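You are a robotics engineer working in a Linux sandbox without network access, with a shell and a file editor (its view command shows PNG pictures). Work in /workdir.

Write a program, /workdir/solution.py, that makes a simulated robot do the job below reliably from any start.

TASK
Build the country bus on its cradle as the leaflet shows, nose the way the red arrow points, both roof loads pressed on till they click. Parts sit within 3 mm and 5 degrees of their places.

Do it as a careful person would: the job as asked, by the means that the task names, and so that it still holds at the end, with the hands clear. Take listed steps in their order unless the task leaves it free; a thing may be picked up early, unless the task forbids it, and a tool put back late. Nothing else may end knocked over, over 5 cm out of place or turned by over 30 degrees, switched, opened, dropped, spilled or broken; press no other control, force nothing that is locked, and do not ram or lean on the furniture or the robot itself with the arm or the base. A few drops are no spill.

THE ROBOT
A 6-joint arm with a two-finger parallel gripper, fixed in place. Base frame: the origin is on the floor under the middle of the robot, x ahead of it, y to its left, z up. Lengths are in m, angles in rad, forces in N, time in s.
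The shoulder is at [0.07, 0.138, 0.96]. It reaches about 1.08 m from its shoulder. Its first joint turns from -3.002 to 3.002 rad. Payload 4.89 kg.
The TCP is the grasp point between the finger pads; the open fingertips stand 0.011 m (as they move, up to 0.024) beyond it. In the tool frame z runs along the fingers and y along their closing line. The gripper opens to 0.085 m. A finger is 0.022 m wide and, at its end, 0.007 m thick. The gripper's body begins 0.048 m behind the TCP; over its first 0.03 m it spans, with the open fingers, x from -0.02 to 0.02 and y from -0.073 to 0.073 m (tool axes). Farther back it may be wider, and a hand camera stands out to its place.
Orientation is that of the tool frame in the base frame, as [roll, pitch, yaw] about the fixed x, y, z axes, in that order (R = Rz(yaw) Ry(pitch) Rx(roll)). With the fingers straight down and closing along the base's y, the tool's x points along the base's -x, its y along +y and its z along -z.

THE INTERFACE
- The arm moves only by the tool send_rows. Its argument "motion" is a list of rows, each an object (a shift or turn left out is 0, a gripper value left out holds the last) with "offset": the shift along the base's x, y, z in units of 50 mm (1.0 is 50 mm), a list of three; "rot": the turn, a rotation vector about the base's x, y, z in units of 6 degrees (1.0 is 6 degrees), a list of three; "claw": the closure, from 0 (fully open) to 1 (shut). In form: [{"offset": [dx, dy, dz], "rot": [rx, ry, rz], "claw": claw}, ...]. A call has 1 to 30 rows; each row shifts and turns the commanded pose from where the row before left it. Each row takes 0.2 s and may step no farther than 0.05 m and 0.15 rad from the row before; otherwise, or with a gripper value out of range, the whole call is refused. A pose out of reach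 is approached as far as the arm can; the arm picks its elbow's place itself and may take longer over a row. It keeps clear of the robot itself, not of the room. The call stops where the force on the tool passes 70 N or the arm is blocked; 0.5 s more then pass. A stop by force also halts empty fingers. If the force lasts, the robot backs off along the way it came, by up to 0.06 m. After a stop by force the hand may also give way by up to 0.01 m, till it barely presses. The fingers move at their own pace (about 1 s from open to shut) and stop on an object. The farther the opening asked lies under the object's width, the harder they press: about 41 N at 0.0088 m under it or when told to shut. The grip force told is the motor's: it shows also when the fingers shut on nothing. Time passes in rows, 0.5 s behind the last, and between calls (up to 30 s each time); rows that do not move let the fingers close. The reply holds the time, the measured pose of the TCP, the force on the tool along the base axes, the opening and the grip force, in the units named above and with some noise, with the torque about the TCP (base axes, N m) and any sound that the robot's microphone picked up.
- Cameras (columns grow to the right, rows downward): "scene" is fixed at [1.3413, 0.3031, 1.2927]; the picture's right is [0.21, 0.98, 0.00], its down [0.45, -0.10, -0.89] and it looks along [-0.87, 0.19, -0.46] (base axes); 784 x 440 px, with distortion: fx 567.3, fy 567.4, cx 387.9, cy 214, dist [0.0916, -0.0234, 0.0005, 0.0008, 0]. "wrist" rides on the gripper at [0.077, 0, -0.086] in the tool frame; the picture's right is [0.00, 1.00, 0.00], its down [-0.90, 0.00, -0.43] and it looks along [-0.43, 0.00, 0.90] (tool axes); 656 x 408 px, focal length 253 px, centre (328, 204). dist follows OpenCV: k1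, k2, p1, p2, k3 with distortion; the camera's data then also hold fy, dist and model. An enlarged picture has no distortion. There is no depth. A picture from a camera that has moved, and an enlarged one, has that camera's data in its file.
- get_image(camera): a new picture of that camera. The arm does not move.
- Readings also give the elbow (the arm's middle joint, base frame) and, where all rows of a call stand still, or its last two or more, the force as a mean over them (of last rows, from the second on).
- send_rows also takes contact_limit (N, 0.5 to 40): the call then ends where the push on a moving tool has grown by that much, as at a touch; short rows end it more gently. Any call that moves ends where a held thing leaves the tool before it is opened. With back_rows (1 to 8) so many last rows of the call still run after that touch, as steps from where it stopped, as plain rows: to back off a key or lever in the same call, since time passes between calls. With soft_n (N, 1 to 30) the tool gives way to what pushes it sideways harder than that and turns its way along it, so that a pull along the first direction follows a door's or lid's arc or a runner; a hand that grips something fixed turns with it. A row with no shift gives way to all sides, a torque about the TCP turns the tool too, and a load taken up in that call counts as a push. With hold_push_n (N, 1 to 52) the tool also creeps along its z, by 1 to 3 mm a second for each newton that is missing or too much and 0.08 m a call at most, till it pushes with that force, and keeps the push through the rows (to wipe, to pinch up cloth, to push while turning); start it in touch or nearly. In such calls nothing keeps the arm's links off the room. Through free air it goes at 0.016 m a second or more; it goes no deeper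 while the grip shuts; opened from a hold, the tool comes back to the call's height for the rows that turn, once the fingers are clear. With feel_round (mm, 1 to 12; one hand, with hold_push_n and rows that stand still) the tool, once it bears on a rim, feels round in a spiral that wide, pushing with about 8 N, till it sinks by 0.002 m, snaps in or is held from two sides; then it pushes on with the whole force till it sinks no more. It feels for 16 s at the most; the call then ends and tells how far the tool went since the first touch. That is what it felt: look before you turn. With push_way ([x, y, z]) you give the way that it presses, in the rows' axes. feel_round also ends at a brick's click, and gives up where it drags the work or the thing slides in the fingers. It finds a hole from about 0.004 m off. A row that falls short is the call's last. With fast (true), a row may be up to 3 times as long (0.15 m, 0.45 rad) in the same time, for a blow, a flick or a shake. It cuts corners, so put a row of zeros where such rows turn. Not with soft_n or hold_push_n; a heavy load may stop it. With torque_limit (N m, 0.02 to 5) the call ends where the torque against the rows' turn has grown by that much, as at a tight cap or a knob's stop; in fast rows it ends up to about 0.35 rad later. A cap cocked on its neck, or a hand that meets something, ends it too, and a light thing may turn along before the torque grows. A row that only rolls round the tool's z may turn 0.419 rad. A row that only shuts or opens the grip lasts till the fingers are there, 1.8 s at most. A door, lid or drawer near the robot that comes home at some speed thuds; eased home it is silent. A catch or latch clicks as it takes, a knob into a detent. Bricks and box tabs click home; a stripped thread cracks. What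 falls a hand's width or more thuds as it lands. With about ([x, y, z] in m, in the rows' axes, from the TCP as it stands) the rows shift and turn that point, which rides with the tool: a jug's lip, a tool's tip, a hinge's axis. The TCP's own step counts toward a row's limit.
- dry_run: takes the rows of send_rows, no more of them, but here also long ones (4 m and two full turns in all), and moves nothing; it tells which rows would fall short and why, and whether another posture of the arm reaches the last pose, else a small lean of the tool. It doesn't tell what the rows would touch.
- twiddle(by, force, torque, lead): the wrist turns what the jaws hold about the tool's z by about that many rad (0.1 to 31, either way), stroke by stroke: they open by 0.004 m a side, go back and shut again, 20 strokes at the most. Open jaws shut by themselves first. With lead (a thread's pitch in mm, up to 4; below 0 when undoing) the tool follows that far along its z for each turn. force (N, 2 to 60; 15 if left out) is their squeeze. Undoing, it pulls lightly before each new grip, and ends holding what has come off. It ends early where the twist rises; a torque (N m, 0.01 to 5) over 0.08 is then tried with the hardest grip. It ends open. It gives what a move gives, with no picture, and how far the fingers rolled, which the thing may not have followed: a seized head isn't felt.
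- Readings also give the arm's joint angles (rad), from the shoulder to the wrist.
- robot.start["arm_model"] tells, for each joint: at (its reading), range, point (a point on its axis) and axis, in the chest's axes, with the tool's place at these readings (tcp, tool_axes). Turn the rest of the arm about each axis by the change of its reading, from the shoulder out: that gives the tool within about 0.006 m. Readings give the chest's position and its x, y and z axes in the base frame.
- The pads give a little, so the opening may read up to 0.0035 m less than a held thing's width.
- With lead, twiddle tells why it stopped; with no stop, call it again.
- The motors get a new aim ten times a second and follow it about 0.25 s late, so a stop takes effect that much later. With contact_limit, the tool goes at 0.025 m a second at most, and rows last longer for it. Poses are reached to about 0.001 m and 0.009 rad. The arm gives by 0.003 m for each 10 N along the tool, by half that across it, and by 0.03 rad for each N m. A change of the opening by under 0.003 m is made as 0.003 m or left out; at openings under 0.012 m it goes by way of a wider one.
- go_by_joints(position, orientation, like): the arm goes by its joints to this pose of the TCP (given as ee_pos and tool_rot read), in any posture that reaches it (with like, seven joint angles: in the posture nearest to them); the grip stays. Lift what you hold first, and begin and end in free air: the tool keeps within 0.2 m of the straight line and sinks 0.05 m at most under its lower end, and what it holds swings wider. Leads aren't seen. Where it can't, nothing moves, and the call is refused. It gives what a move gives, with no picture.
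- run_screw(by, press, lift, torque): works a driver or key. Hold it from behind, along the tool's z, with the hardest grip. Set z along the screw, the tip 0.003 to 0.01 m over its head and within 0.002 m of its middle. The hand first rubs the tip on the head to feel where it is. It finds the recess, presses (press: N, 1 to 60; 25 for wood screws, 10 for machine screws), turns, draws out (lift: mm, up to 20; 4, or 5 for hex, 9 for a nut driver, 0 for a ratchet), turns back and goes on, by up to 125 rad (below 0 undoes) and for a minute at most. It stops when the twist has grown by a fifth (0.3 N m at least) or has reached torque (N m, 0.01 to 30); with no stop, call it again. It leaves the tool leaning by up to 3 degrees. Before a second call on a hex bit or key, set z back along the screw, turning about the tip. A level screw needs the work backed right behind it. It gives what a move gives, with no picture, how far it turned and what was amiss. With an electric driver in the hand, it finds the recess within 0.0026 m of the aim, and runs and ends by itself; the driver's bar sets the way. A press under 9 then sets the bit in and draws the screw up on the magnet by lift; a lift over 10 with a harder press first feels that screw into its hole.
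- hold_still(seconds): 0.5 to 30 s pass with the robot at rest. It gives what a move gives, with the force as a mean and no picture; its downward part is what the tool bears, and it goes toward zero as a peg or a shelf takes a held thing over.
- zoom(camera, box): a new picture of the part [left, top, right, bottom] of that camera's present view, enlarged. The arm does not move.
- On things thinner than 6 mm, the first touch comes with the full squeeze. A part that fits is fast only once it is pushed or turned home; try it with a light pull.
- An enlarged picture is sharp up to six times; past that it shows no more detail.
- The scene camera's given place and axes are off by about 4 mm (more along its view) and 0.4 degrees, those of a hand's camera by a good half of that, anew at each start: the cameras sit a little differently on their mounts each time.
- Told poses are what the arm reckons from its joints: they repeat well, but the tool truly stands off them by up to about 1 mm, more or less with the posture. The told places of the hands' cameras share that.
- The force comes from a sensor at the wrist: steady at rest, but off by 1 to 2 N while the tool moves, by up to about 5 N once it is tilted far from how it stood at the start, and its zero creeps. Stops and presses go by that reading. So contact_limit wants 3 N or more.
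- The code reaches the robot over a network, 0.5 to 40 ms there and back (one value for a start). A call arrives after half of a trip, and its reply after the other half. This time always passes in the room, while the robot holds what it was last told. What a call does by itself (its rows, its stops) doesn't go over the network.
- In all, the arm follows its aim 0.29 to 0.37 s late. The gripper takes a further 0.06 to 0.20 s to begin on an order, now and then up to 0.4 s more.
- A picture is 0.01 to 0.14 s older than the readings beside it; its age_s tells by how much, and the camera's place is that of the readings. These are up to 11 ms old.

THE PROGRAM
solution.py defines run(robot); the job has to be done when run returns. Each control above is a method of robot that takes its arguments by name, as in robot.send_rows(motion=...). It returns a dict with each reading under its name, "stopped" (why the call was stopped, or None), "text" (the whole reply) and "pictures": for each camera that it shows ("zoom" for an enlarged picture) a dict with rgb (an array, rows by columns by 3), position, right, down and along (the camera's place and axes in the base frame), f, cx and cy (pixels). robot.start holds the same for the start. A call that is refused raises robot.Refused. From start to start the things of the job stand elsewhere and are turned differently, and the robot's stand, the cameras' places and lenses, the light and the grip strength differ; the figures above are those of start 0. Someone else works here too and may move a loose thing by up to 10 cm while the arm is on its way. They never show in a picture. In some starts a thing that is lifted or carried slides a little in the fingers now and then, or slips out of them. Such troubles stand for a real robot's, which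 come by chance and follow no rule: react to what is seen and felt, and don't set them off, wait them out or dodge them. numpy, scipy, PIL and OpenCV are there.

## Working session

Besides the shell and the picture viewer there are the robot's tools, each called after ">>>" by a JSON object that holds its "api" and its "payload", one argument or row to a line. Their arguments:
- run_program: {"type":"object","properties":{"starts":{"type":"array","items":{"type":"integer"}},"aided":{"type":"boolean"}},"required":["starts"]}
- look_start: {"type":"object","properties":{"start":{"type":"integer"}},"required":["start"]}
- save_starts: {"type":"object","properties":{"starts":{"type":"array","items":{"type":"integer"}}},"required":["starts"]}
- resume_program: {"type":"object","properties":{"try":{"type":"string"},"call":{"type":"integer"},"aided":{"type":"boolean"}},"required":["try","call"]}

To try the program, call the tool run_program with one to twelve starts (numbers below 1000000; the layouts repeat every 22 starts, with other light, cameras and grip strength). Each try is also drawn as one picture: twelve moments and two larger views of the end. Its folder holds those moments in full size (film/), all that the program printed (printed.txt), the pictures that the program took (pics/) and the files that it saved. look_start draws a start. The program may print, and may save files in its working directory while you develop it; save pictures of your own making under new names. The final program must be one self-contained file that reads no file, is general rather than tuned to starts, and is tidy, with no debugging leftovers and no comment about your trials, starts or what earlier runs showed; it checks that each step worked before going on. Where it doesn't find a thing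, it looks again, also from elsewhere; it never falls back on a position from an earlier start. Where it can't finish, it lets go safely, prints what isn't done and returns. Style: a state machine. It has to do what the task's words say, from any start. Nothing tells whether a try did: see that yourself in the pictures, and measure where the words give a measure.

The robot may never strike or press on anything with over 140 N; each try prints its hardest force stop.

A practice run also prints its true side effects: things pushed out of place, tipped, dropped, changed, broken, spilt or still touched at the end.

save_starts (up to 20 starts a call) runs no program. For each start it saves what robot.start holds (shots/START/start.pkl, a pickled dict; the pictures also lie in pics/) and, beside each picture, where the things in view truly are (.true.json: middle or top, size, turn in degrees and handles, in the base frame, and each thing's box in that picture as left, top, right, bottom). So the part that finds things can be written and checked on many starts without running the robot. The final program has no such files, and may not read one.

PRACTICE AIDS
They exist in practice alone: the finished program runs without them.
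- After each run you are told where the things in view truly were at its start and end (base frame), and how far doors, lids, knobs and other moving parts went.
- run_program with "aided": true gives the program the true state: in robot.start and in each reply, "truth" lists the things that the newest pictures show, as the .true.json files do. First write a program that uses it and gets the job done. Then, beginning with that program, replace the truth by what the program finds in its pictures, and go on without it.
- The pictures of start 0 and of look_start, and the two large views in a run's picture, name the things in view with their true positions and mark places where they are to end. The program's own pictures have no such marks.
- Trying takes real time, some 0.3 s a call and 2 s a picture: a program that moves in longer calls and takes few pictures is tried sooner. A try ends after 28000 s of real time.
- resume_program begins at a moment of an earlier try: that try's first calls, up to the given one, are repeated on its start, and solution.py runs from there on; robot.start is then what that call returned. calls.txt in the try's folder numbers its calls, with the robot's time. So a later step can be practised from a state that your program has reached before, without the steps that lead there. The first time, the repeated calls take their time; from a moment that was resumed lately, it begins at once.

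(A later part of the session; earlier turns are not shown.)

```bash
cd /workdir && cat src/80_job.py | sed -n 1,420p
```

```text
# ---------------------------------------------------------------- the leaflet

@dataclass
class Step:
    """A part's seat in its support's frame (mm), and the way out of it to where the part is free (mm).

    A part that clicks is pressed on at once, and one that hangs on a peg is nudged home if it stands proud.
    One that creeps out of its seat is pushed home last of all.
    """
    kind: Kind
    support: Kind
    at: tuple
    standoff: np.ndarray
    clicks: bool = False
    hangs: bool = False
    creeps: bool = False
    clicked: bool = False
    body: Body = None
    tries: int = 0
    nudges: int = 0


def leaflet():
    return [Step(CHASSIS, CRADLE, (0, 0, 26), 9 * Z),
            Step(WHEEL_SET, CHASSIS, (-68, 0, 10), 44 * Z),
            Step(WHEEL_SET, CHASSIS, (85, 0, 10), 44 * Z),
            Step(BUMPER, CHASSIS, (115, 0, 11.2), 21 * X, creeps=True),
            Step(BONNET, CHASSIS, (87.4, 0, 30.8), 10 * Z),
            Step(BODY, CHASSIS, (-31, 0, 30.8), 10 * Z),
            Step(BENCH, BODY, (-42, 0, 9.4), 24 * Z),
            Step(BENCH, BODY, (0, 0, 9.4), 24 * Z),
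            Step(BENCH, BODY, (42, 0, 9.4), 24 * Z),
            Step(TAIL_BOARD, BODY, (-79, 0, 9.4), 24 * Z),
            Step(WINDSCREEN, BODY, (79, 0, 9.4), 24 * Z),
            Step(SPARE_WHEEL, TAIL_BOARD, (-12, 0, 28.1), -21 * X, hangs=True),
            Step(ROOF, BODY, (0, 0, 72), 9 * Z),
            Step(SACK, ROOF, (-40, 0, 11.5), 13 * Z, clicks=True),
            Step(CHURN, ROOF, (30, 0, 11.5), 13 * Z, clicks=True)]


# ---------------------------------------------------------------- the job

MOST_TRIES, MOST_TROUBLES = 20, 80
SQUEEZE, STRADDLE, PLAY, TOUCH = 10 * MM, 18 * MM, 0.5 * MM, 5.0


@dataclass
class Hold:
    """What is in the fingers and where it is to go. The pose and the way down at the grip are in the tool frame."""
    gripped: np.ndarray
    down: np.ndarray
    width: float
    goal: Stance
    target: np.ndarray
    to_seat: bool
    fumbles: int = 0

    def __post_init__(self):
        self.in_hand = self.gripped

    def slides(self, tool):
        """The ways in which the part may have slid: down as it was picked up, and down as it is held now."""
        first, last = tool[:3, :3] @ self.down, -way_out(tool)
        return [unit(first + last)] if first @ last > np.cos(12 * DEG) else [first, unit(first + last), last]

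    def tool(self, shift=np.zeros(3)):
        """The tool's pose that has the part at its target, or that far off it."""
        return shifted(self.target, shift) @ inverse(self.in_hand)


class Job:
    """The state machine. Each state is a method that does one thing, checks it and returns the next state.

        locate > survey > find > plan > pick > carry > align > insert > release > verify > (press, nudge) ...
        ... accept > find, for each part, and then snug > review > finish

    A part that can't go to its seat in one grip is carried to the table, and find takes it up again.
    One that can't be gripped where it lies is freed by make_room or drag. Any mishap leads to recover:
    a check that fails, a call that is refused, or a picture that holds too little to compute with.
    """

    def __init__(self, robot):
        self.arm, self.steps, self.mishaps = Arm(robot), leaflet(), (Trouble, robot.Refused, ValueError)
        self.world = self.eyes = self.step = self.body = self.leg = self.hold = None
        self.troubles, self.failures, self.shaken = [], [], False

    def run(self):
        state = self.locate
        while state:
            try:
                state = state()
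            except self.mishaps as trouble:
                print(f"{state.__name__}: {trouble}")
                self.troubles.append(state)
                state = self.recover if len(self.troubles) < MOST_TROUBLES else self.finish

    # -------- what the states share

    def undone(self):
        return [step for step in self.steps if step.body is None or step.body not in self.world.built]

    def support(self, step):
        return next(body for body in self.world.bodies if body.kind is step.support)

    def seat(self, step):
        """The pose in which the leaflet has the step's part."""
        below = next((other for other in self.steps if other.kind is step.support), None)
        return (self.seat(below) if below else self.world.cradle.T) @ pose(np.array(step.at) * MM)

    def standoff(self, step):
        return self.world.cradle.T[:3, :3] @ step.standoff * MM

    def seated(self, step, T):
        distance, angle = apart(step.kind, T, self.seat(step))
        return distance < 5 * MM and angle < 12 * DEG if step.creeps else distance < 2.4 * MM and angle < 4 * DEG

    def proud(self):
        """How far the body stands out of its seat."""
        return (self.body.T - self.seat(self.step))[:3, 3] @ unit(self.standoff(self.step))

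    def last_touch(self):
        """The next state for a body that is in its seat."""
        step = self.step
        if step.clicks and not step.clicked:
            return self.press
        return self.nudge if step.hangs and step.nudges < 3 and self.proud() > MM else self.accept

    def holds(self):
        return self.hold is not None and self.arm.opening > max(self.hold.width - 0.7 * SQUEEZE, 1.5 * MM)

    def check_hold(self):
        if not self.holds():
            raise Trouble(f"the {self.body.kind.name} has left the fingers")

    def poise_fingertips(self, way, opening=0.0):
        """Brings the fingertips before the body, to push it that way; returns the tool's pose at the touch."""
        arm, cloud = self.arm, self.body.cloud()
        front = cloud[cloud @ way < (cloud @ way).min() + 0.5 * MM]
        tool = fingertips_on(self.world.obstacles(self.body), arm.T, front.mean(0), way, opening)
        ready = shifted(tool, -15 * MM * way)
        over = hover(self.world.obstacles(), ready, Z, opening)
        arm.go(transit(self.world.obstacles(), arm.T, over, max(opening, arm.opening)), opening=opening)
        arm.set_opening(opening)
        if not arm.feel(ready, TOUCH):
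            raise Trouble(f"the fingertips met something on their way to the {self.body.kind.name}")
        return tool

    def push_in(self, step, length, limit, opening=0.0):
        """Pushes the body level toward its seat, by that length at most; returns how far the fingertips got."""
        arm, way = self.arm, -unit(self.standoff(step))
        tool = self.poise_fingertips(way, opening)
        arm.feel(shifted(tool, length * way), limit, 1.5 * MM)
        got, back = (arm.T - tool)[:3, 3] @ way, shifted(tool, -15 * MM * way)
        arm.go([back, hover(self.world.obstacles(), back, Z, opening)], pace=0.012)
        return got

    def stops(self, grips, on_edge=False):
        """Stances on free parts of the table, where the body can be left and taken anew."""
        kind, world, stops = self.body.kind, self.world, []
        for rank, spot in enumerate(world.free_spots(self.body, 2 if on_edge else 3)):
            obstacles = world.obstacles(self.body).near(np.r_[spot, 0])
            plan_view = cKDTree(obstacles.points[:, :2])
            for T in resting_poses(kind, spot, world.table, 30 * DEG):
                footprint = apply(T, kind.model.cloud[::5])[:, :2]
                if plan_view.query(footprint)[0].min() < 6 * MM or world.within_table(footprint).min() < -40 * MM:
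                    continue
                rest = Stance(grips, T, obstacles, 5 * MM * Z, 0.2 * rank + kind.wobble(T))
                stops.append(rest)
                for brink, fall in brinks(kind, T) if on_edge else ():
                    cost = rest.cost + kind.wobble(T) + 1.5 + fall / (15 * MM)
                    stops.append(Stance(grips, brink, obstacles, 5 * MM * Z, cost, rest))
        return [stop for stop in stops if np.isfinite(stop.best.min())]

    # -------- getting to know the table

    def locate(self):
        """Finds the cradle, which gives the table's height and the middle of the work."""
        self.world = World(self.arm.chain)
        self.eyes = Eyes(self.arm, self.world)
        self.world.cradle = self.eyes.locate_cradle()
        if self.world.cradle is None:
            print("The cradle is nowhere to be seen.")
            return self.finish
        self.world.add(self.world.cradle)
        self.eyes.calibrate(FROM_ABOVE)
        return self.survey

    def survey(self):
        """Maps the table from high up; after that the arm may come down among the things."""
        self.eyes.survey()
        self.world.headroom = 0.0
        for kind in [RACK] + KIT:
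            self.eyes.follow_hunches(kind)
        for kind in KIT:
            self.eyes.track_down(kind, everywhere=True)
        self.eyes.calibrate(0.24)
        self.world.built.append(self.world.cradle)
        self.world.seats = [Body(step.kind, self.seat(step)) for step in self.steps]
        return self.find

    # -------- one part

    def find(self):
        """Picks the leaflet's next step and takes a close look at a part for it."""
        world = self.world
        for kind in list(world.lost):
            self.eyes.track_down(kind, everywhere=self.shaken)
        if self.shaken:
            return self.review
        if not self.undone():
            return self.snug
        self.step = step = self.undone()[0]
        step.tries += 1
        if step.tries > MOST_TRIES:
            return self.finish
        if world.lacks(step.kind):
            self.eyes.track_down(step.kind, everywhere=True)
        loose = [body for body in world.loose() if body.kind is step.kind]
        if not loose:
            print(f"The {step.kind.name} is nowhere to be seen.")
            return self.finish
        self.body = min(loose, key=lambda body: norm(body.middle() - self.seat(step)[:3, 3]))
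        if not self.eyes.confirm(self.body):
            return self.find
        for body in self.eyes.missed():
            if body is not self.body:
                self.eyes.confirm(body)
        return self.last_touch() if self.seated(step, self.body.T) else self.plan

    def plan(self):
        """Chooses a grip that serves all the way to the seat, or else the first leg of a way by the table."""
        body, seat, standoff = self.body, self.seat(self.step), self.standoff(self.step)
        grips, obstacles = Grips.of(body.kind), self.world.obstacles(body)
        off = body.middle() - apply(seat, body.model.centre)
        half_in = norm(np.cross(off, unit(standoff))) < 4 * MM and norm(off) < norm(standoff)
        lift = standoff - off if half_in else np.zeros(3)
        start = Stance(grips, body.T, obstacles.near(body.middle()), lift).shun(self.failures)
        goal = Stance(grips, seat, obstacles.near(seat[:3, 3]), standoff).shun(self.failures)
        cost, self.leg = best_route(grips, start, [], goal)
        for on_edge, bearable in ((False, REGRASP_COST + 2), (True, 3 * REGRASP_COST + 2)):
            if cost > bearable:
                cost, self.leg = best_route(grips, start, self.stops(grips, on_edge), goal)
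        return self.pick if self.leg else self.make_room

    def make_room(self):
        """Plans to move a loose part that hems in the wanted one to a free spot."""
        wanted, tree = self.body, cKDTree(self.body.cloud())
        gaps = {body: tree.query(body.cloud())[0].min() for body in self.world.loose() if body is not wanted}
        for self.body in sorted(gaps, key=gaps.get):
            if gaps[self.body] < 40 * MM and self.eyes.inspect(self.body):
                grips = Grips.of(self.body.kind)
                start = Stance(grips, self.body.T, self.world.obstacles(self.body).near(self.body.middle()))
                for stop in sorted(self.stops(grips), key=lambda s: s.cost + (s.best + start.best + grips.costs).min())[:8]:
                    self.leg = best_route(grips, start, [], stop)[1]
                    if self.leg:
                        return self.pick
        self.body = wanted
        return self.drag

    def drag(self):
        """Draws the part a little way into the open, with the closed fingertips on its top."""
        arm, body, obstacles = self.arm, self.body, self.world.obstacles(self.body)
        tool = self.poise_fingertips(-Z)
        shift = way_into_the_open(obstacles, tool, body.cloud(), 40 * MM)
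        if arm.feel(shifted(tool, -25 * MM * Z), TOUCH, 2.5 * MM):
            raise Trouble(f"the fingertips did not meet the {body.kind.name}")
        start = arm.T
        arm.follow([shifted(start, -1.5 * MM * Z), shifted(start, shift - 1.5 * MM * Z)], 5 * MM, contact_limit=4 * TOUCH)
        body.T = shifted(body.T, (arm.T - start)[:3, 3] * [1, 1, 0])
        arm.go([shifted(arm.T, 30 * MM * Z)], pace=0.012)
        return self.find

    def pick(self):
        """Goes over the part, makes sure that it still lies there, and grips it."""
        arm, world, body = self.arm, self.world, self.body
        start, grip, goal = self.leg
        (tool, opening), width, planned = start.tool(grip), start.grips.widths[grip], body.T
        over = hover(world.obstacles(), tool, way_out(tool), opening)
        arm.go(transit(world.obstacles(), arm.T, over, max(opening, arm.opening)), opening=opening)
        picture = arm.enlarge(arm.picture(), body.cloud(), 12 * MM)
        now = Body(body.kind, planned)
        fit([picture], {now: ON_LEVEL}, others=world.others(body), reach=2 * MM)
        distance, angle = apart(body.kind, now.T, planned)
        if distance > 3 * MM or angle > 5 * DEG or quality([picture], now, world.others(body), True) < 0.5 * body.quality:
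            raise Trouble(f"the {body.kind.name} is not where it was")
        body.T, tool = now.T, now.T @ inverse(planned) @ tool
        if not arm.feel(tool, TOUCH) and norm(arm.T[:3, 3] - tool[:3, 3]) > 2 * MM:
            raise Trouble(f"the fingers met something on their way to the {body.kind.name}")
        arm.set_opening(width - SQUEEZE)
        if not max(width - 4 * MM, 2 * MM) < arm.opening < width + 2.5 * MM:
            arm.set_opening(opening)
            raise Trouble(f"the fingers did not close on the {body.kind.name}")
        gripped, down = inverse(arm.T) @ body.T, -way_out(arm.T) @ arm.T[:3, :3]
        to_seat = body.kind is self.step.kind and self.seated(self.step, goal.T)
        self.hold = Hold(gripped, down, width, goal, goal.tool(grip)[0] @ gripped, to_seat)
        self.step.clicked = False
        arm.go([shifted(arm.T, start.standoff if start.standoff.any() else 12 * MM * Z)], pace=5 * MM)
        return self.carry

    def carry(self):
        """Takes the part to a pose just clear of its goal."""
        arm, hold, obstacles = self.arm, self.hold, self.world.obstacles(self.body)
        self.check_hold()
        load, standoff = Solid(apply(hold.in_hand, self.body.model.corners), ""), hold.goal.standoff
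        over = hover(obstacles, hold.tool(standoff + 6 * MM * unit(standoff)), Z, hold.width, load)
        arm.go(transit(obstacles, arm.T, over, hold.width, load), pace=0.03)
        return self.align

    def align(self):
        """Measures the part in the hand against its goal, and lines it up at the standoff."""
        arm, body, hold = self.arm, self.body, self.hold
        for attempt in range(6):
            self.check_hold()
            body.T = arm.T @ hold.in_hand
            built = self.eyes.measure_held(body, arm.T @ hold.gripped, hold.slides(arm.T))
            if body.quality < DOUBTFUL:
                raise Trouble(f"the {body.kind.name} does not show in the fingers")
            hold.in_hand, hold.target = inverse(arm.T) @ body.T, body.kind.twin_near(hold.goal.T, body.T)
            support = self.support(self.step)
            if hold.to_seat and support in built:
                drift = (apply(built[support] @ inverse(support.T), hold.target[:3, 3]) - hold.target[:3, 3]) * [1, 1, 0]
                hold.target = shifted(hold.target, unit(drift) * max(0.0, norm(drift) - PLAY))
            if not arm.chain.reaches(hold.tool()) or hold.goal.obstacles.gap(hold.tool(), hold.width) < -MM:
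                return self.divert
            ready = hold.tool(hold.goal.standoff)
            distance, angle = apart(body.kind, shifted(hold.target, hold.goal.standoff), body.T)
            along = (ready - arm.T)[:3, 3] @ unit(hold.goal.standoff)
            slack = max(1.0, attempt / 2)
            if abs(along) < 3 * MM and distance < np.hypot(slack * MM, along) and angle < slack * 1.2 * DEG:
                return self.insert
            above = shifted(ready, Z * max(0.0, arm.T[2, 3] - ready[2, 3]))
            aside = angle > 5 * DEG or norm((ready - arm.T)[:2, 3]) > 8 * MM
            if not arm.feel(above if aside else ready, TOUCH):
                if self.holds() and not (hold.to_seat or aside):
                    return self.release
                raise Trouble(f"the {body.kind.name} was held up on its way down")
        raise Trouble(f"the {body.kind.name} can't be lined up")

    def insert(self):
        """Moves the part home by feel, and lets go only where it has come to its depth."""
        arm, body, hold = self.arm, self.body, self.hold
        out = unit(hold.goal.standoff)
        arm.clicked()
        for limit, enough in ((TOUCH, 2 * MM if self.step.clicks else 1.2 * MM), (2 * TOUCH, 4 * MM)):
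            arm.feel(hold.tool(-out * (2 * MM if out[2] > 0.5 else 0.8 * MM)), limit, 2.5 * MM)
            body.T = arm.T @ hold.in_hand
            if not (self.holds() and hold.to_seat) or (body.T - hold.target)[:3, 3] @ out < enough:
                return self.release
        self.shaken = True
        arm.follow([hold.tool(hold.goal.standoff)], 5 * MM)
        raise Trouble(f"the {body.kind.name} does not go in")

    def release(self):
        """Opens the fingers as far as there is room and takes the hand clear."""
        arm, hold, obstacles = self.arm, self.hold, self.world.obstacles(self.body)
        openings = openings_for(hold.width)
        opening = next((o for o in openings if obstacles.gap(arm.T, o) > 0.5 * MM), openings[-1])
        self.hold, way = None, way_out(arm.T)
        arm.set_opening(opening)
        arm.go([hover(self.world.obstacles(), shifted(arm.T, 30 * MM * way), way, opening)], pace=0.012)
        if hold.goal.sequel is not hold.goal:
            self.body.T = hold.goal.sequel.T
        self.step.clicked = hold.to_seat and arm.clicked()
        return self.verify if hold.to_seat else self.find

    def verify(self):
        """Looks whether the part sits in its seat. If not, it is taken as loose again and the bus is looked over."""
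        self.eyes.measure(self.body)
        if self.body.quality < DOUBTFUL or not self.seated(self.step, self.body.T):
            self.shaken = True
            return self.find
        return self.last_touch()

    def press(self):
        """Pushes a roof load down with the closed fingertips, harder each time, till it clicks."""
        arm, step, tool = self.arm, self.step, self.poise_fingertips(-Z)
        arm.clicked()
        for limit in (15, 28, 40):
            arm.feel(shifted(tool, -25 * MM * Z), limit, 2.5 * MM)
            step.clicked = arm.clicked()
            if step.clicked:
                break
        else:
            arm.send([{}] * 15, hold_push_n=52)
            step.clicked = arm.clicked()
        arm.go([shifted(tool, 30 * MM * Z)], pace=0.012)
        if not step.clicked:
            raise Trouble(f"the {self.body.kind.name} has not clicked")
        return self.verify

    def nudge(self):
        """Slides a part home on its peg, with a fingertip on each side of the peg."""
        self.step.nudges += 1
        self.push_in(self.step, self.proud() + 1.5 * MM, 4.0, STRADDLE)
        self.body.T = self.seat(self.step)
        return self.find

    def accept(self):
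        """Counts the part as built."""
        self.step.body, self.body.T = self.body, self.seat(self.step)
        self.world.built.append(self.body)
        self.failures.clear()
        print(f"The {self.body.kind.name} is in place.")
        return self.find

    # -------- trouble, and the end

    def recover(self):
        """Gets the hand clear and goes on from what it holds."""
        arm, hold = self.arm, self.hold
        if not self.world.built:
            return self.locate
        if self.holds():
            hold.fumbles += 1
            arm.follow([shifted(arm.T, 15 * MM * Z)], 5 * MM)
            return self.carry if hold.fumbles < 3 else self.divert if hold.fumbles < 6 else self.lower
        self.hold = None
        if hold is not None:
```

```bash
cd /workdir && cat src/80_job.py | sed -n 420,500p; cat src/70_eyes.py
```

```text
        if hold is not None:
            self.body.T = arm.T @ hold.in_hand
            self.world.forget(self.body)
            self.shaken |= cKDTree(self.world.cradle.cloud()[:, :2]).query(self.body.middle()[:2])[0] < self.body.model.radius
        elif self.troubles[-1] == self.pick:
            start, grip, _ = self.leg
            self.failures.append(start.tool(grip)[0])
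        arm.follow([shifted(arm.T, 40 * MM * way_out(arm.T))], 0.01)
        return self.find

    def divert(self):
        """Chooses a place on the table for a part that can't go to its goal as it is held."""
        hold = self.hold
        self.failures.append(hold.tool())
        stops = self.stops(Grips.as_held(self.body.kind, hold.in_hand, hold.width))
        stop = min(stops, key=lambda stop: stop.settle(0) + stop.cost, default=None)
        if stop is None or np.isinf(stop.best[0]):
            return self.lower
        hold.goal, hold.target, hold.to_seat = stop, stop.tool(0)[0] @ hold.in_hand, False
        hold.fumbles += 1
        return self.carry if hold.fumbles < 8 else self.lower

    def lower(self):
        """As a last resort, lets the part down as it is held, over a free spot, till it touches."""
        arm, hold, world = self.arm, self.hold, self.world
        load = Solid(apply(hold.in_hand, self.body.model.corners), "")
        for spot in world.free_spots(self.body, 3):
            with contextlib.suppress(NoWay):
                low = pose(np.r_[spot, world.table], arm.T[:3, :3])
                over = hover(world.obstacles(self.body), low, Z, hold.width, load)
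                arm.follow(transit(world.obstacles(self.body), arm.T, over, hold.width, load), 0.03)
                break
        arm.feel(shifted(arm.T, Z * (world.table - arm.T[2, 3])), TOUCH)
        self.body.T, hold.to_seat = arm.T @ hold.in_hand, False
        hold.goal = hold.goal.sequel
        return self.release

    def snug(self):
        """Pushes what may have crept out of its seat home again, lightly, with the closed fingertips."""
        setbacks = self.troubles.count(self.snug)
        for step in self.steps:
            if step.creeps and setbacks < 3:
                self.body = step.body
                if not -2.5 * MM < self.push_in(step, 7 * MM, 4.0 + 3 * setbacks) < 6 * MM:
                    raise Trouble(f"the {step.kind.name} does not feel home")
        return self.review

    def review(self):
        """Looks the bus over. A part that looks amiss is taken as loose again if a close look agrees."""
        world, steps, self.shaken = self.world, {step.body: step for step in self.steps}, False
        for body, sight in self.eyes.look_over_bus():
            step = steps[body]
            if sight.quality > DOUBTFUL + 0.05 and self.seated(step, sight.T):
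                continue
            found = self.eyes.inspect(body)
            if found and not self.seated(step, body.T) and body.quality > min(SURE, sight.quality + 0.15):
                world.built.remove(body)
            elif not found and sight.quality < DOUBTFUL - 0.05:
                world.forget(body)
            else:
                body.T = self.seat(step)
        return self.find if self.undone() else self.finish

    def finish(self):
        """Lets go of anything that is still held, takes the hand clear and tells how the job stands."""
        with contextlib.suppress(*self.mishaps):
            if self.holds():
                self.lower()()
            self.arm.follow([shifted(self.arm.T, 60 * MM * Z)])
        undone = [step.kind.name for step in self.undone()]
        print("Not done: " + ", ".join(undone) if undone else "The bus is built.")


def run(robot):
    Job(robot).run()


# ---------------------------------------------------------------- looking

CERTAIN, SURE, LIKELY, DOUBTFUL = 0.62, 0.5, 0.36, 0.22
FROM_ABOVE = TALLEST + 0.17
TABLE_HEIGHTS = np.arange(0.55, 0.95, 0.025)
SURVEY_STATIONS = [(0.36, -0.16), (0.03, -0.16), (-0.3, -0.16), (-0.3, 0.14), (0.03, 0.14), (0.36, 0.14)]
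UPRIGHT = leeway(20 * MM, [0.05 * DEG, 0.05 * DEG, 5 * DEG])
IN_SEAT = leeway([0.7 * MM, 0.7 * MM, 0.25 * MM], 0.6 * DEG)
ARM_ERROR = leeway(0.2 * MM, 0.04 * DEG)


def in_fingers(tool, slide, swing):
    """The leeway of a thing that can slide and swing between the pads."""
    return leeway([slide, 0.5 * MM, slide], [0.4 * DEG, swing, 0.4 * DEG], tool)


def slants(R, slope, ways=(X, Y, -X, -Y)):
    """Directions of sight that go down at that slope, along the given ways in the axes R."""
    return [unit(slope * unit(R[:3, :3] @ way * [1, 1, 0]) - Z) for way in ways]


def open_views(body, others, ways):
    """Those directions of sight from which the others hide least of the body."""
    skin, normals, shares = apply(body.T, body.model.skin[::5]), body.model.skin_normals[::5] @ body.T[:3, :3].T, []
    for way in ways:
        points = skin[normals @ way < 0]
        hidden = [hidden_by(other.model.solids, other.T, body.middle() - 0.2 * way, points) for other in others
                  if norm(other.middle() - body.middle()) < other.model.radius + 0.15]
        shares.append(1 - np.mean(np.any(hidden, 0)))
    return [way for way, share in zip(ways, shares) if share >= 0.8 * max(shares)]


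def best_of(bodies):
    return max(bodies, key=lambda body: body.quality, default=Body(CRADLE, np.eye(4)))


def cradle_in(picture, enlarge=None):
    """The likeliest cradle in a picture, at any table height."""
    found = []
    for place in leads(picture, CRADLE, 1 - explained(picture, ()), TABLE_HEIGHTS.mean())[:6]:
        if norm(place[:2]) < 1.3:
            closer = enlarge(picture, place[None], 1.5 * CRADLE.model.radius) if enlarge else picture
            found += recognise(closer, CRADLE, place, TABLE_HEIGHTS, (), UPRIGHT)
    return best_of(found)


class Eyes:
    """Takes the hand's camera where it is needed, and keeps the world's bodies true to its pictures."""

    def __init__(self, arm, world):
        self.arm, self.world, self.hunches, self.last_look = arm, world, [], None

    def look_at(self, target, distance, wanted=(-Z,), size=None, **options):
        arm, obstacles = self.arm, self.world.obstacles()
        T = viewpoint(obstacles, arm.T, arm.opening, target, distance, wanted, size or distance, **options)
        path = transit(obstacles, arm.T, T, arm.opening)
        with contextlib.suppress(NoWay):
            arm.go(path)
        return arm.picture()

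    def look_down(self, place):
        """Rises above all that may stand on the table, goes toward the place and takes a picture."""
        arm, chain = self.arm, self.arm.chain
        high, out = chain.base[2] + 0.25, (place - chain.base) * [1, 1, 0]
        at = chain.base + unit(out) * np.clip(norm(out), 0.45, 0.7)
        with contextlib.suppress(NoWay):
            arm.go([shifted(arm.T, Z * (high - arm.T[2, 3]))])
        with contextlib.suppress(NoWay):
            arm.go(chain.arc(arm.T, pose(np.r_[at[:2], high], turn(Z * np.arctan2(out[1], out[0])) @ DOWN)))
        return arm.picture()

    def locate_cradle(self):
        """Looks where the fixed camera has the cradle, and else all round the robot.

        Only a sight of the whole cradle counts. A glimpse of it tells where to look next.
        """
        arm = self.arm
        for sweep in np.array([0, 50, 100, 150, -50, -100, -150]) * DEG:
            hint, places = cradle_in(arm.scene_picture()), [arm.chain.base + 0.6 * turn(Z * sweep) @ X]
            for place in ([hint.middle()] if hint.quality > DOUBTFUL else []) + places:
                for _ in range(2):
                    picture = self.look_down(place)
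                    cradle = cradle_in(picture, arm.enlarge)
                    if cradle.quality > LIKELY and in_sight(picture, cradle.cloud(), ()).mean() > 0.9:
                        arm.cast = picture.shot.cast
                        return cradle
                    if cradle.quality < DOUBTFUL:
                        break
                    place = cradle.middle()
        return None

    def calibrate(self, distance):
        """Measures the cradle, and the camera's place on the hand, from four sides."""
        cradle, pictures = self.world.cradle, []
        for way in slants(cradle.T, 0.5):
            wide = self.look_at(cradle.middle(), distance, [way], 0.05)
            pictures.append(self.arm.enlarge(wide, cradle.cloud(), 15 * MM))
        for reach in (8 * MM, 2 * MM):
            fit(pictures, {cradle: UPRIGHT}, others=self.world.bodies, reach=reach, slip=leeway(0.3 * MM, 0.03 * DEG),
                mount=leeway(4 * MM, 0.3 * DEG))
        rivals = [cradle, Body(CRADLE, spun(CRADLE, cradle.T, np.pi))]
        for rival in rivals:
            rival.quality = quality(pictures, rival, self.world.others(cradle))
        cradle.T = best_of(rivals).T
        if best_of(rivals).quality < LIKELY:
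            raise Trouble("the cradle is not clear in the pictures")

    def survey(self):
        """Maps the table round the cradle from pairs of pictures, and recognises what lies there."""
        arm, world = self.arm, self.world
        for station in SURVEY_STATIONS:
            first = self.look_at(apply(world.cradle.T, np.r_[station, 0]), 0.425, lengthwise=world.cradle.T[:3, 0])
            aside = arm.T[:3, :2] @ [20 * MM, 35 * MM] * [1, 1, 0]
            arm.go([max((shifted(arm.T, s * aside) for s in (-1, 1)), key=lambda T: arm.chain.solve(T)[1])])
            second = arm.picture()
            world.add_relief(stereo_points(first, second, world.table))
            self.search(second, [RACK] + KIT)

    def search(self, wide, kinds, leaning=False):
        """Follows the picture's leads to the missing things of these kinds."""
        world, eye, tall = self.world, wide.camera()[:3, 3], self.world.tall_clutter()
        for kind in filter(world.lacks, kinds):
            for seat in world.open_seats(kind):
                colours, seen = colour_support([wide], seat, world.bodies)
                if colours > 0.5 and seen > 0.05:
                    picture = self.arm.enlarge(wide, seat.cloud(), 15 * MM)
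                    fit([picture], {seat: FREE}, others=world.bodies, reach=3 * MM)
                    seat.quality = quality([picture], seat, world.bodies, True)
                    self.note(seat)
            places = [place for place in leads(wide, kind, 1 - explained(wide, world.bodies), world.table)
                      if world.in_work_area(place) and norm(place - eye) < 1.6 * (eye[2] - world.table)
                      and in_sight(wide, place + 0.7 * kind.model.radius * np.array([X, Y, -X, -Y]), ()).sum() > 2
                      and tall.query(np.linspace(eye, place, 60))[0].min() > 13 * MM]
            for place in places[:kind.count + 4]:
                if world.lacks(kind):
                    picture = self.arm.enlarge(wide, place[None], 1.4 * kind.model.radius + 12 * MM)
                    levels = world.levels(place, eye)
                    body = best_of(recognise(picture, kind, place, levels, world.bodies))
                    if leaning and body.quality < SURE:
                        body = best_of([body] + recognise_leaning(picture, kind, place, levels, world.bodies))
                        body.quality = min(body.quality, SURE)
                    self.note(body)

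    def is_new(self, body):
        """Whether a body of that kind is missing, and this is none of the known ones."""
        return self.world.lacks(body.kind) and not any(body.cuts(other) for other in self.world.bodies if other.kind is body.kind)

    def note(self, body):
        """Takes a certain sighting as a fact and a doubtful one as a hunch."""
        if body.quality > CERTAIN and self.is_new(body):
            self.world.add(body)
        elif body.quality > DOUBTFUL:
            self.hunches.append(body)

    def follow_hunches(self, kind):
        """Inspects the likeliest of the doubtful sightings of that kind; those among strange things from high up."""
        world = self.world
        hunches = sorted((body for body in self.hunches if body.kind is kind), key=lambda body: -body.quality)
        self.hunches = [body for body in self.hunches if body.kind is not kind]
        for _ in range(3):
            hunches = list(filter(self.is_new, hunches))
            if hunches:
                body = hunches[0]
                hunches = [other for other in hunches if norm(other.middle() - body.middle()) > 20 * MM]
                crowded = cKDTree(world.clutter()).query(body.middle())[0] < 80 * MM
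                if self.inspect(body, FROM_ABOVE if crowded else None) \
                        and (body.quality > SURE or world.tall_clutter().query(body.middle())[0] > 40 * MM):
                    world.add(body)

    def track_down(self, kind, everywhere):
        """Looks for the missing things of a kind: near where one was lost, and then all over."""
        world, views = self.world, []
        if kind in world.lost:
            place = np.r_[world.lost.pop(kind)[:2], world.table]
            views += [(place, 0.3, -Z)] + [(place, 0.3, way) for way in slants(world.cradle.T, 0.6, (Y, X, -X))]
        for way in [-Z] + slants(world.cradle.T, 0.5, (Y, X, -X)) if everywhere else ():
            views += [(apply(world.cradle.T, np.r_[station, 0]), 0.36, way) for station in SURVEY_STATIONS]
        self.follow_hunches(kind)
        for count, (place, distance, way) in enumerate(views):
            if world.lacks(kind):
                with contextlib.suppress(NoWay):
                    self.search(self.look_at(place, distance, [way]), [kind], leaning=count > 0)
                    self.follow_hunches(kind)

    def inspect(self, body, distance=None):
        """Looks at a body, closely unless a distance is given, and corrects its pose; tells whether it is there.

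        A body that does not show well as lying flat gets a second look from another side.
        """
        kind, world, pictures = body.kind, self.world, []
        others, rivals = world.others(body), [Body(kind, body.T)]
        rivals += [seat for seat in world.open_seats(kind) if norm(seat.middle() - body.middle()) < kind.model.radius + 10 * MM]
        wanted = slants(body.T, 0.7, kind.telling) if kind.telling else slants(world.cradle.T, 0.5)
        for give, enough in ((ON_LEVEL, CERTAIN), (FREE, LIKELY)):
            try:
                self.last_look = self.look_at(body.middle(), distance or 0.17 + 0.8 * kind.model.radius,
                                              open_views(body, others, wanted), kind.model.radius + 10 * MM)
            except NoWay:
                break
            pictures.append(self.arm.enlarge(self.last_look, body.cloud(), 20 * MM))
            levels = world.levels(body.middle(), self.last_look.camera()[:3, 3], body)
            rivals += recognise(pictures[-1], kind, body.middle(), levels, others)
            if give is FREE and best_of(rivals).quality < SURE:
                rivals += recognise_leaning(pictures[-1], kind, body.middle(), levels, others)
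            for rival in rivals:
                fit(pictures, {rival: give}, others=others, reach=2 * MM if give is ON_LEVEL else 4 * MM)
                sunk = rival.cloud()[:, 2].min() < world.table - 4 * MM
                rival.quality = quality(pictures, rival, others, body in world.bodies) * (0.6 if sunk else 1)
            best = best_of(rivals)
            if best.quality > enough and (give is FREE or self.lies_flat(best, levels)):
                body.T, body.quality = best.T, best.quality
                return True
            if colour_support(pictures, best, others)[0] < 0.35:
                break
            sight = unit(body.middle() - self.last_look.camera()[:3, 3])
            wanted = [way for way in slants(world.cradle.T, 0.6, [T[:3, 0] for T in turns(Z, 8)])
                      if np.cos(55 * DEG) < way @ sight < np.cos(30 * DEG)] or wanted
        return False

    def confirm(self, body):
        """Inspects a loose body; one that is not there is looked for round about. Tells whether it was there."""
        there = self.inspect(body)
        if not there:
            self.world.forget(body)
            self.track_down(body.kind, everywhere=False)
        return there

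    @staticmethod
    def lies_flat(body, levels):
        """Whether the body is in one of its rests on one of the levels."""
        ups = np.array([rest[2, :3] @ body.kind.twins[:, :3, :3] for rest in body.kind.rests]).reshape(-1, 3)
        upright = (ups @ body.T[2, :3]).max() > np.cos((8 if len(body.kind.twins) >= ROUND else 2) * DEG)
        return upright and np.abs(np.array(levels) - body.cloud()[:, 2].min()).min() < 1.5 * MM

    def missed(self):
        """The loose bodies that the last close look should have shown, and did not."""
        world, eye, clutter = self.world, self.last_look.camera()[:3, 3], cKDTree(self.world.clutter())
        near = [body for body in world.loose() if norm(body.middle() - eye) < 0.4
                and clutter.query(np.linspace(eye, body.middle(), 40))[0].min() > 15 * MM + body.model.radius / 2]
        supports = {body: colour_support([self.last_look], body, world.bodies) for body in near}
        return [body for body, (colours, seen) in supports.items() if seen > 0.12 and colours < 0.3]

    def register(self, pictures, without=None, give=IN_SEAT):
        """Sets the pictures' standpoints by the cradle; returns the built parts' poses as they show."""
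        world = self.world
        copies = {body: Body(body.kind, body.T) for body in world.built[1:] if body is not without}
        rest = [body for body in world.bodies if body not in copies]
        fit(pictures, dict.fromkeys(copies.values(), give), [world.cradle], rest, 1.5 * MM, ARM_ERROR)
        return {body: copy.T for body, copy in copies.items()}

    def look_from_here(self, body):
        """A picture from where the arm stands, its part that shows the body, and the built parts' poses."""
        wide = self.arm.picture()
        picture = self.arm.enlarge(wide, body.cloud(), 18 * MM)
        return wide, picture, self.register([wide, picture], body)

    def measure(self, body):
        """Fits a body that has just been put in its seat."""
        picture = self.look_from_here(body)[1]
        fit([picture], {body: leeway(0.7 * MM, DEG)}, others=self.world.bodies, reach=2 * MM)
        body.quality = quality([picture], body, self.world.bodies, True)

    def measure_held(self, body, gripped, slides):
        """Fits the body in the fingers, from where it was last seen and from where it was gripped.

        It may have slid in one of the given directions; any other shift or a swing has to show much better.
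        """
        tool, others = self.arm.T, self.world.others(body)
        wide, picture, built = self.look_from_here(body)

        def rival(start, oddness, view=picture):
            moved, loosely = Body(body.kind, start), oddness > 0.1
            give = in_fingers(tool, 3 * MM, 6 * DEG) if loosely else in_fingers(tool, 0.4 * MM, 0.6 * DEG)
            fit([view], {moved: give}, others=others, reach=(3.5 if loosely else 1.5) * MM)
            moved.quality = quality([view], moved, others, True)
            strayed = 0.0 if loosely else norm(moved.middle() - apply(start, body.model.centre))
            return moved.quality - oddness - 0.04 * strayed / MM, moved

        rivals = [rival(gripped, 0.0), rival(body.T, 0.03)]
        rivals += [rival(shifted(gripped, way * length * MM), 0.03) for way in slides for length in (2, 3.5, 5, 7, 9, 12, 15)]
        if max(merit for merit, _ in rivals) < 0.65:
            rivals += [rival(shifted(gripped, (tool @ T)[:3, 0] * length * MM), 0.12) for T in turns(Y, 8) for length in (4, 9)]
        for view, swings in ((picture, (5, 13)), (wide, (25, 40, 60, 85))):
            if max(merit for merit, _ in rivals) < LIKELY:
                swung = [tool @ pose(R=turn(side * Y * swing * DEG)) @ inverse(tool) @ gripped
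                         for swing in swings for side in (-1, 1)]
                rivals += [rival(shifted(T, slides[-1] * length * MM), 0.2, view) for T in swung for length in (0, 7)]
        best = max(rivals, key=lambda item: item[0])[1]
        body.T, body.quality = best.T, best.quality
        return built

    def look_over_bus(self):
        """Looks at the bus from several sides; returns each built part that is in sight, with how it shows."""
        world, pictures, shown = self.world, [], []
        middle, cloud = apply(world.cradle.T, 70 * MM * Z), np.vstack([body.cloud() for body in world.built])
        side = Y * np.sign(world.cradle.T[:3, 1] @ (middle - self.arm.chain.base))
        for way in slants(world.cradle.T, 1.0, (side - X, side, side + X)) + slants(world.cradle.T, 1.4, [X]):
            with contextlib.suppress(NoWay):
                pictures.append(self.arm.enlarge(self.look_at(middle, 0.27, [way], 0.14), cloud, 5 * MM))
        for body, T in self.register(pictures, give=leeway(1.5 * MM, 2 * DEG)).items():
            sight = Body(body.kind, T)
            sight.quality = quality(pictures, sight, world.others(body), True)
            if colour_support(pictures, sight, world.others(body))[1] > 0.1:
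                shown.append((body, sight))
        return shown
```

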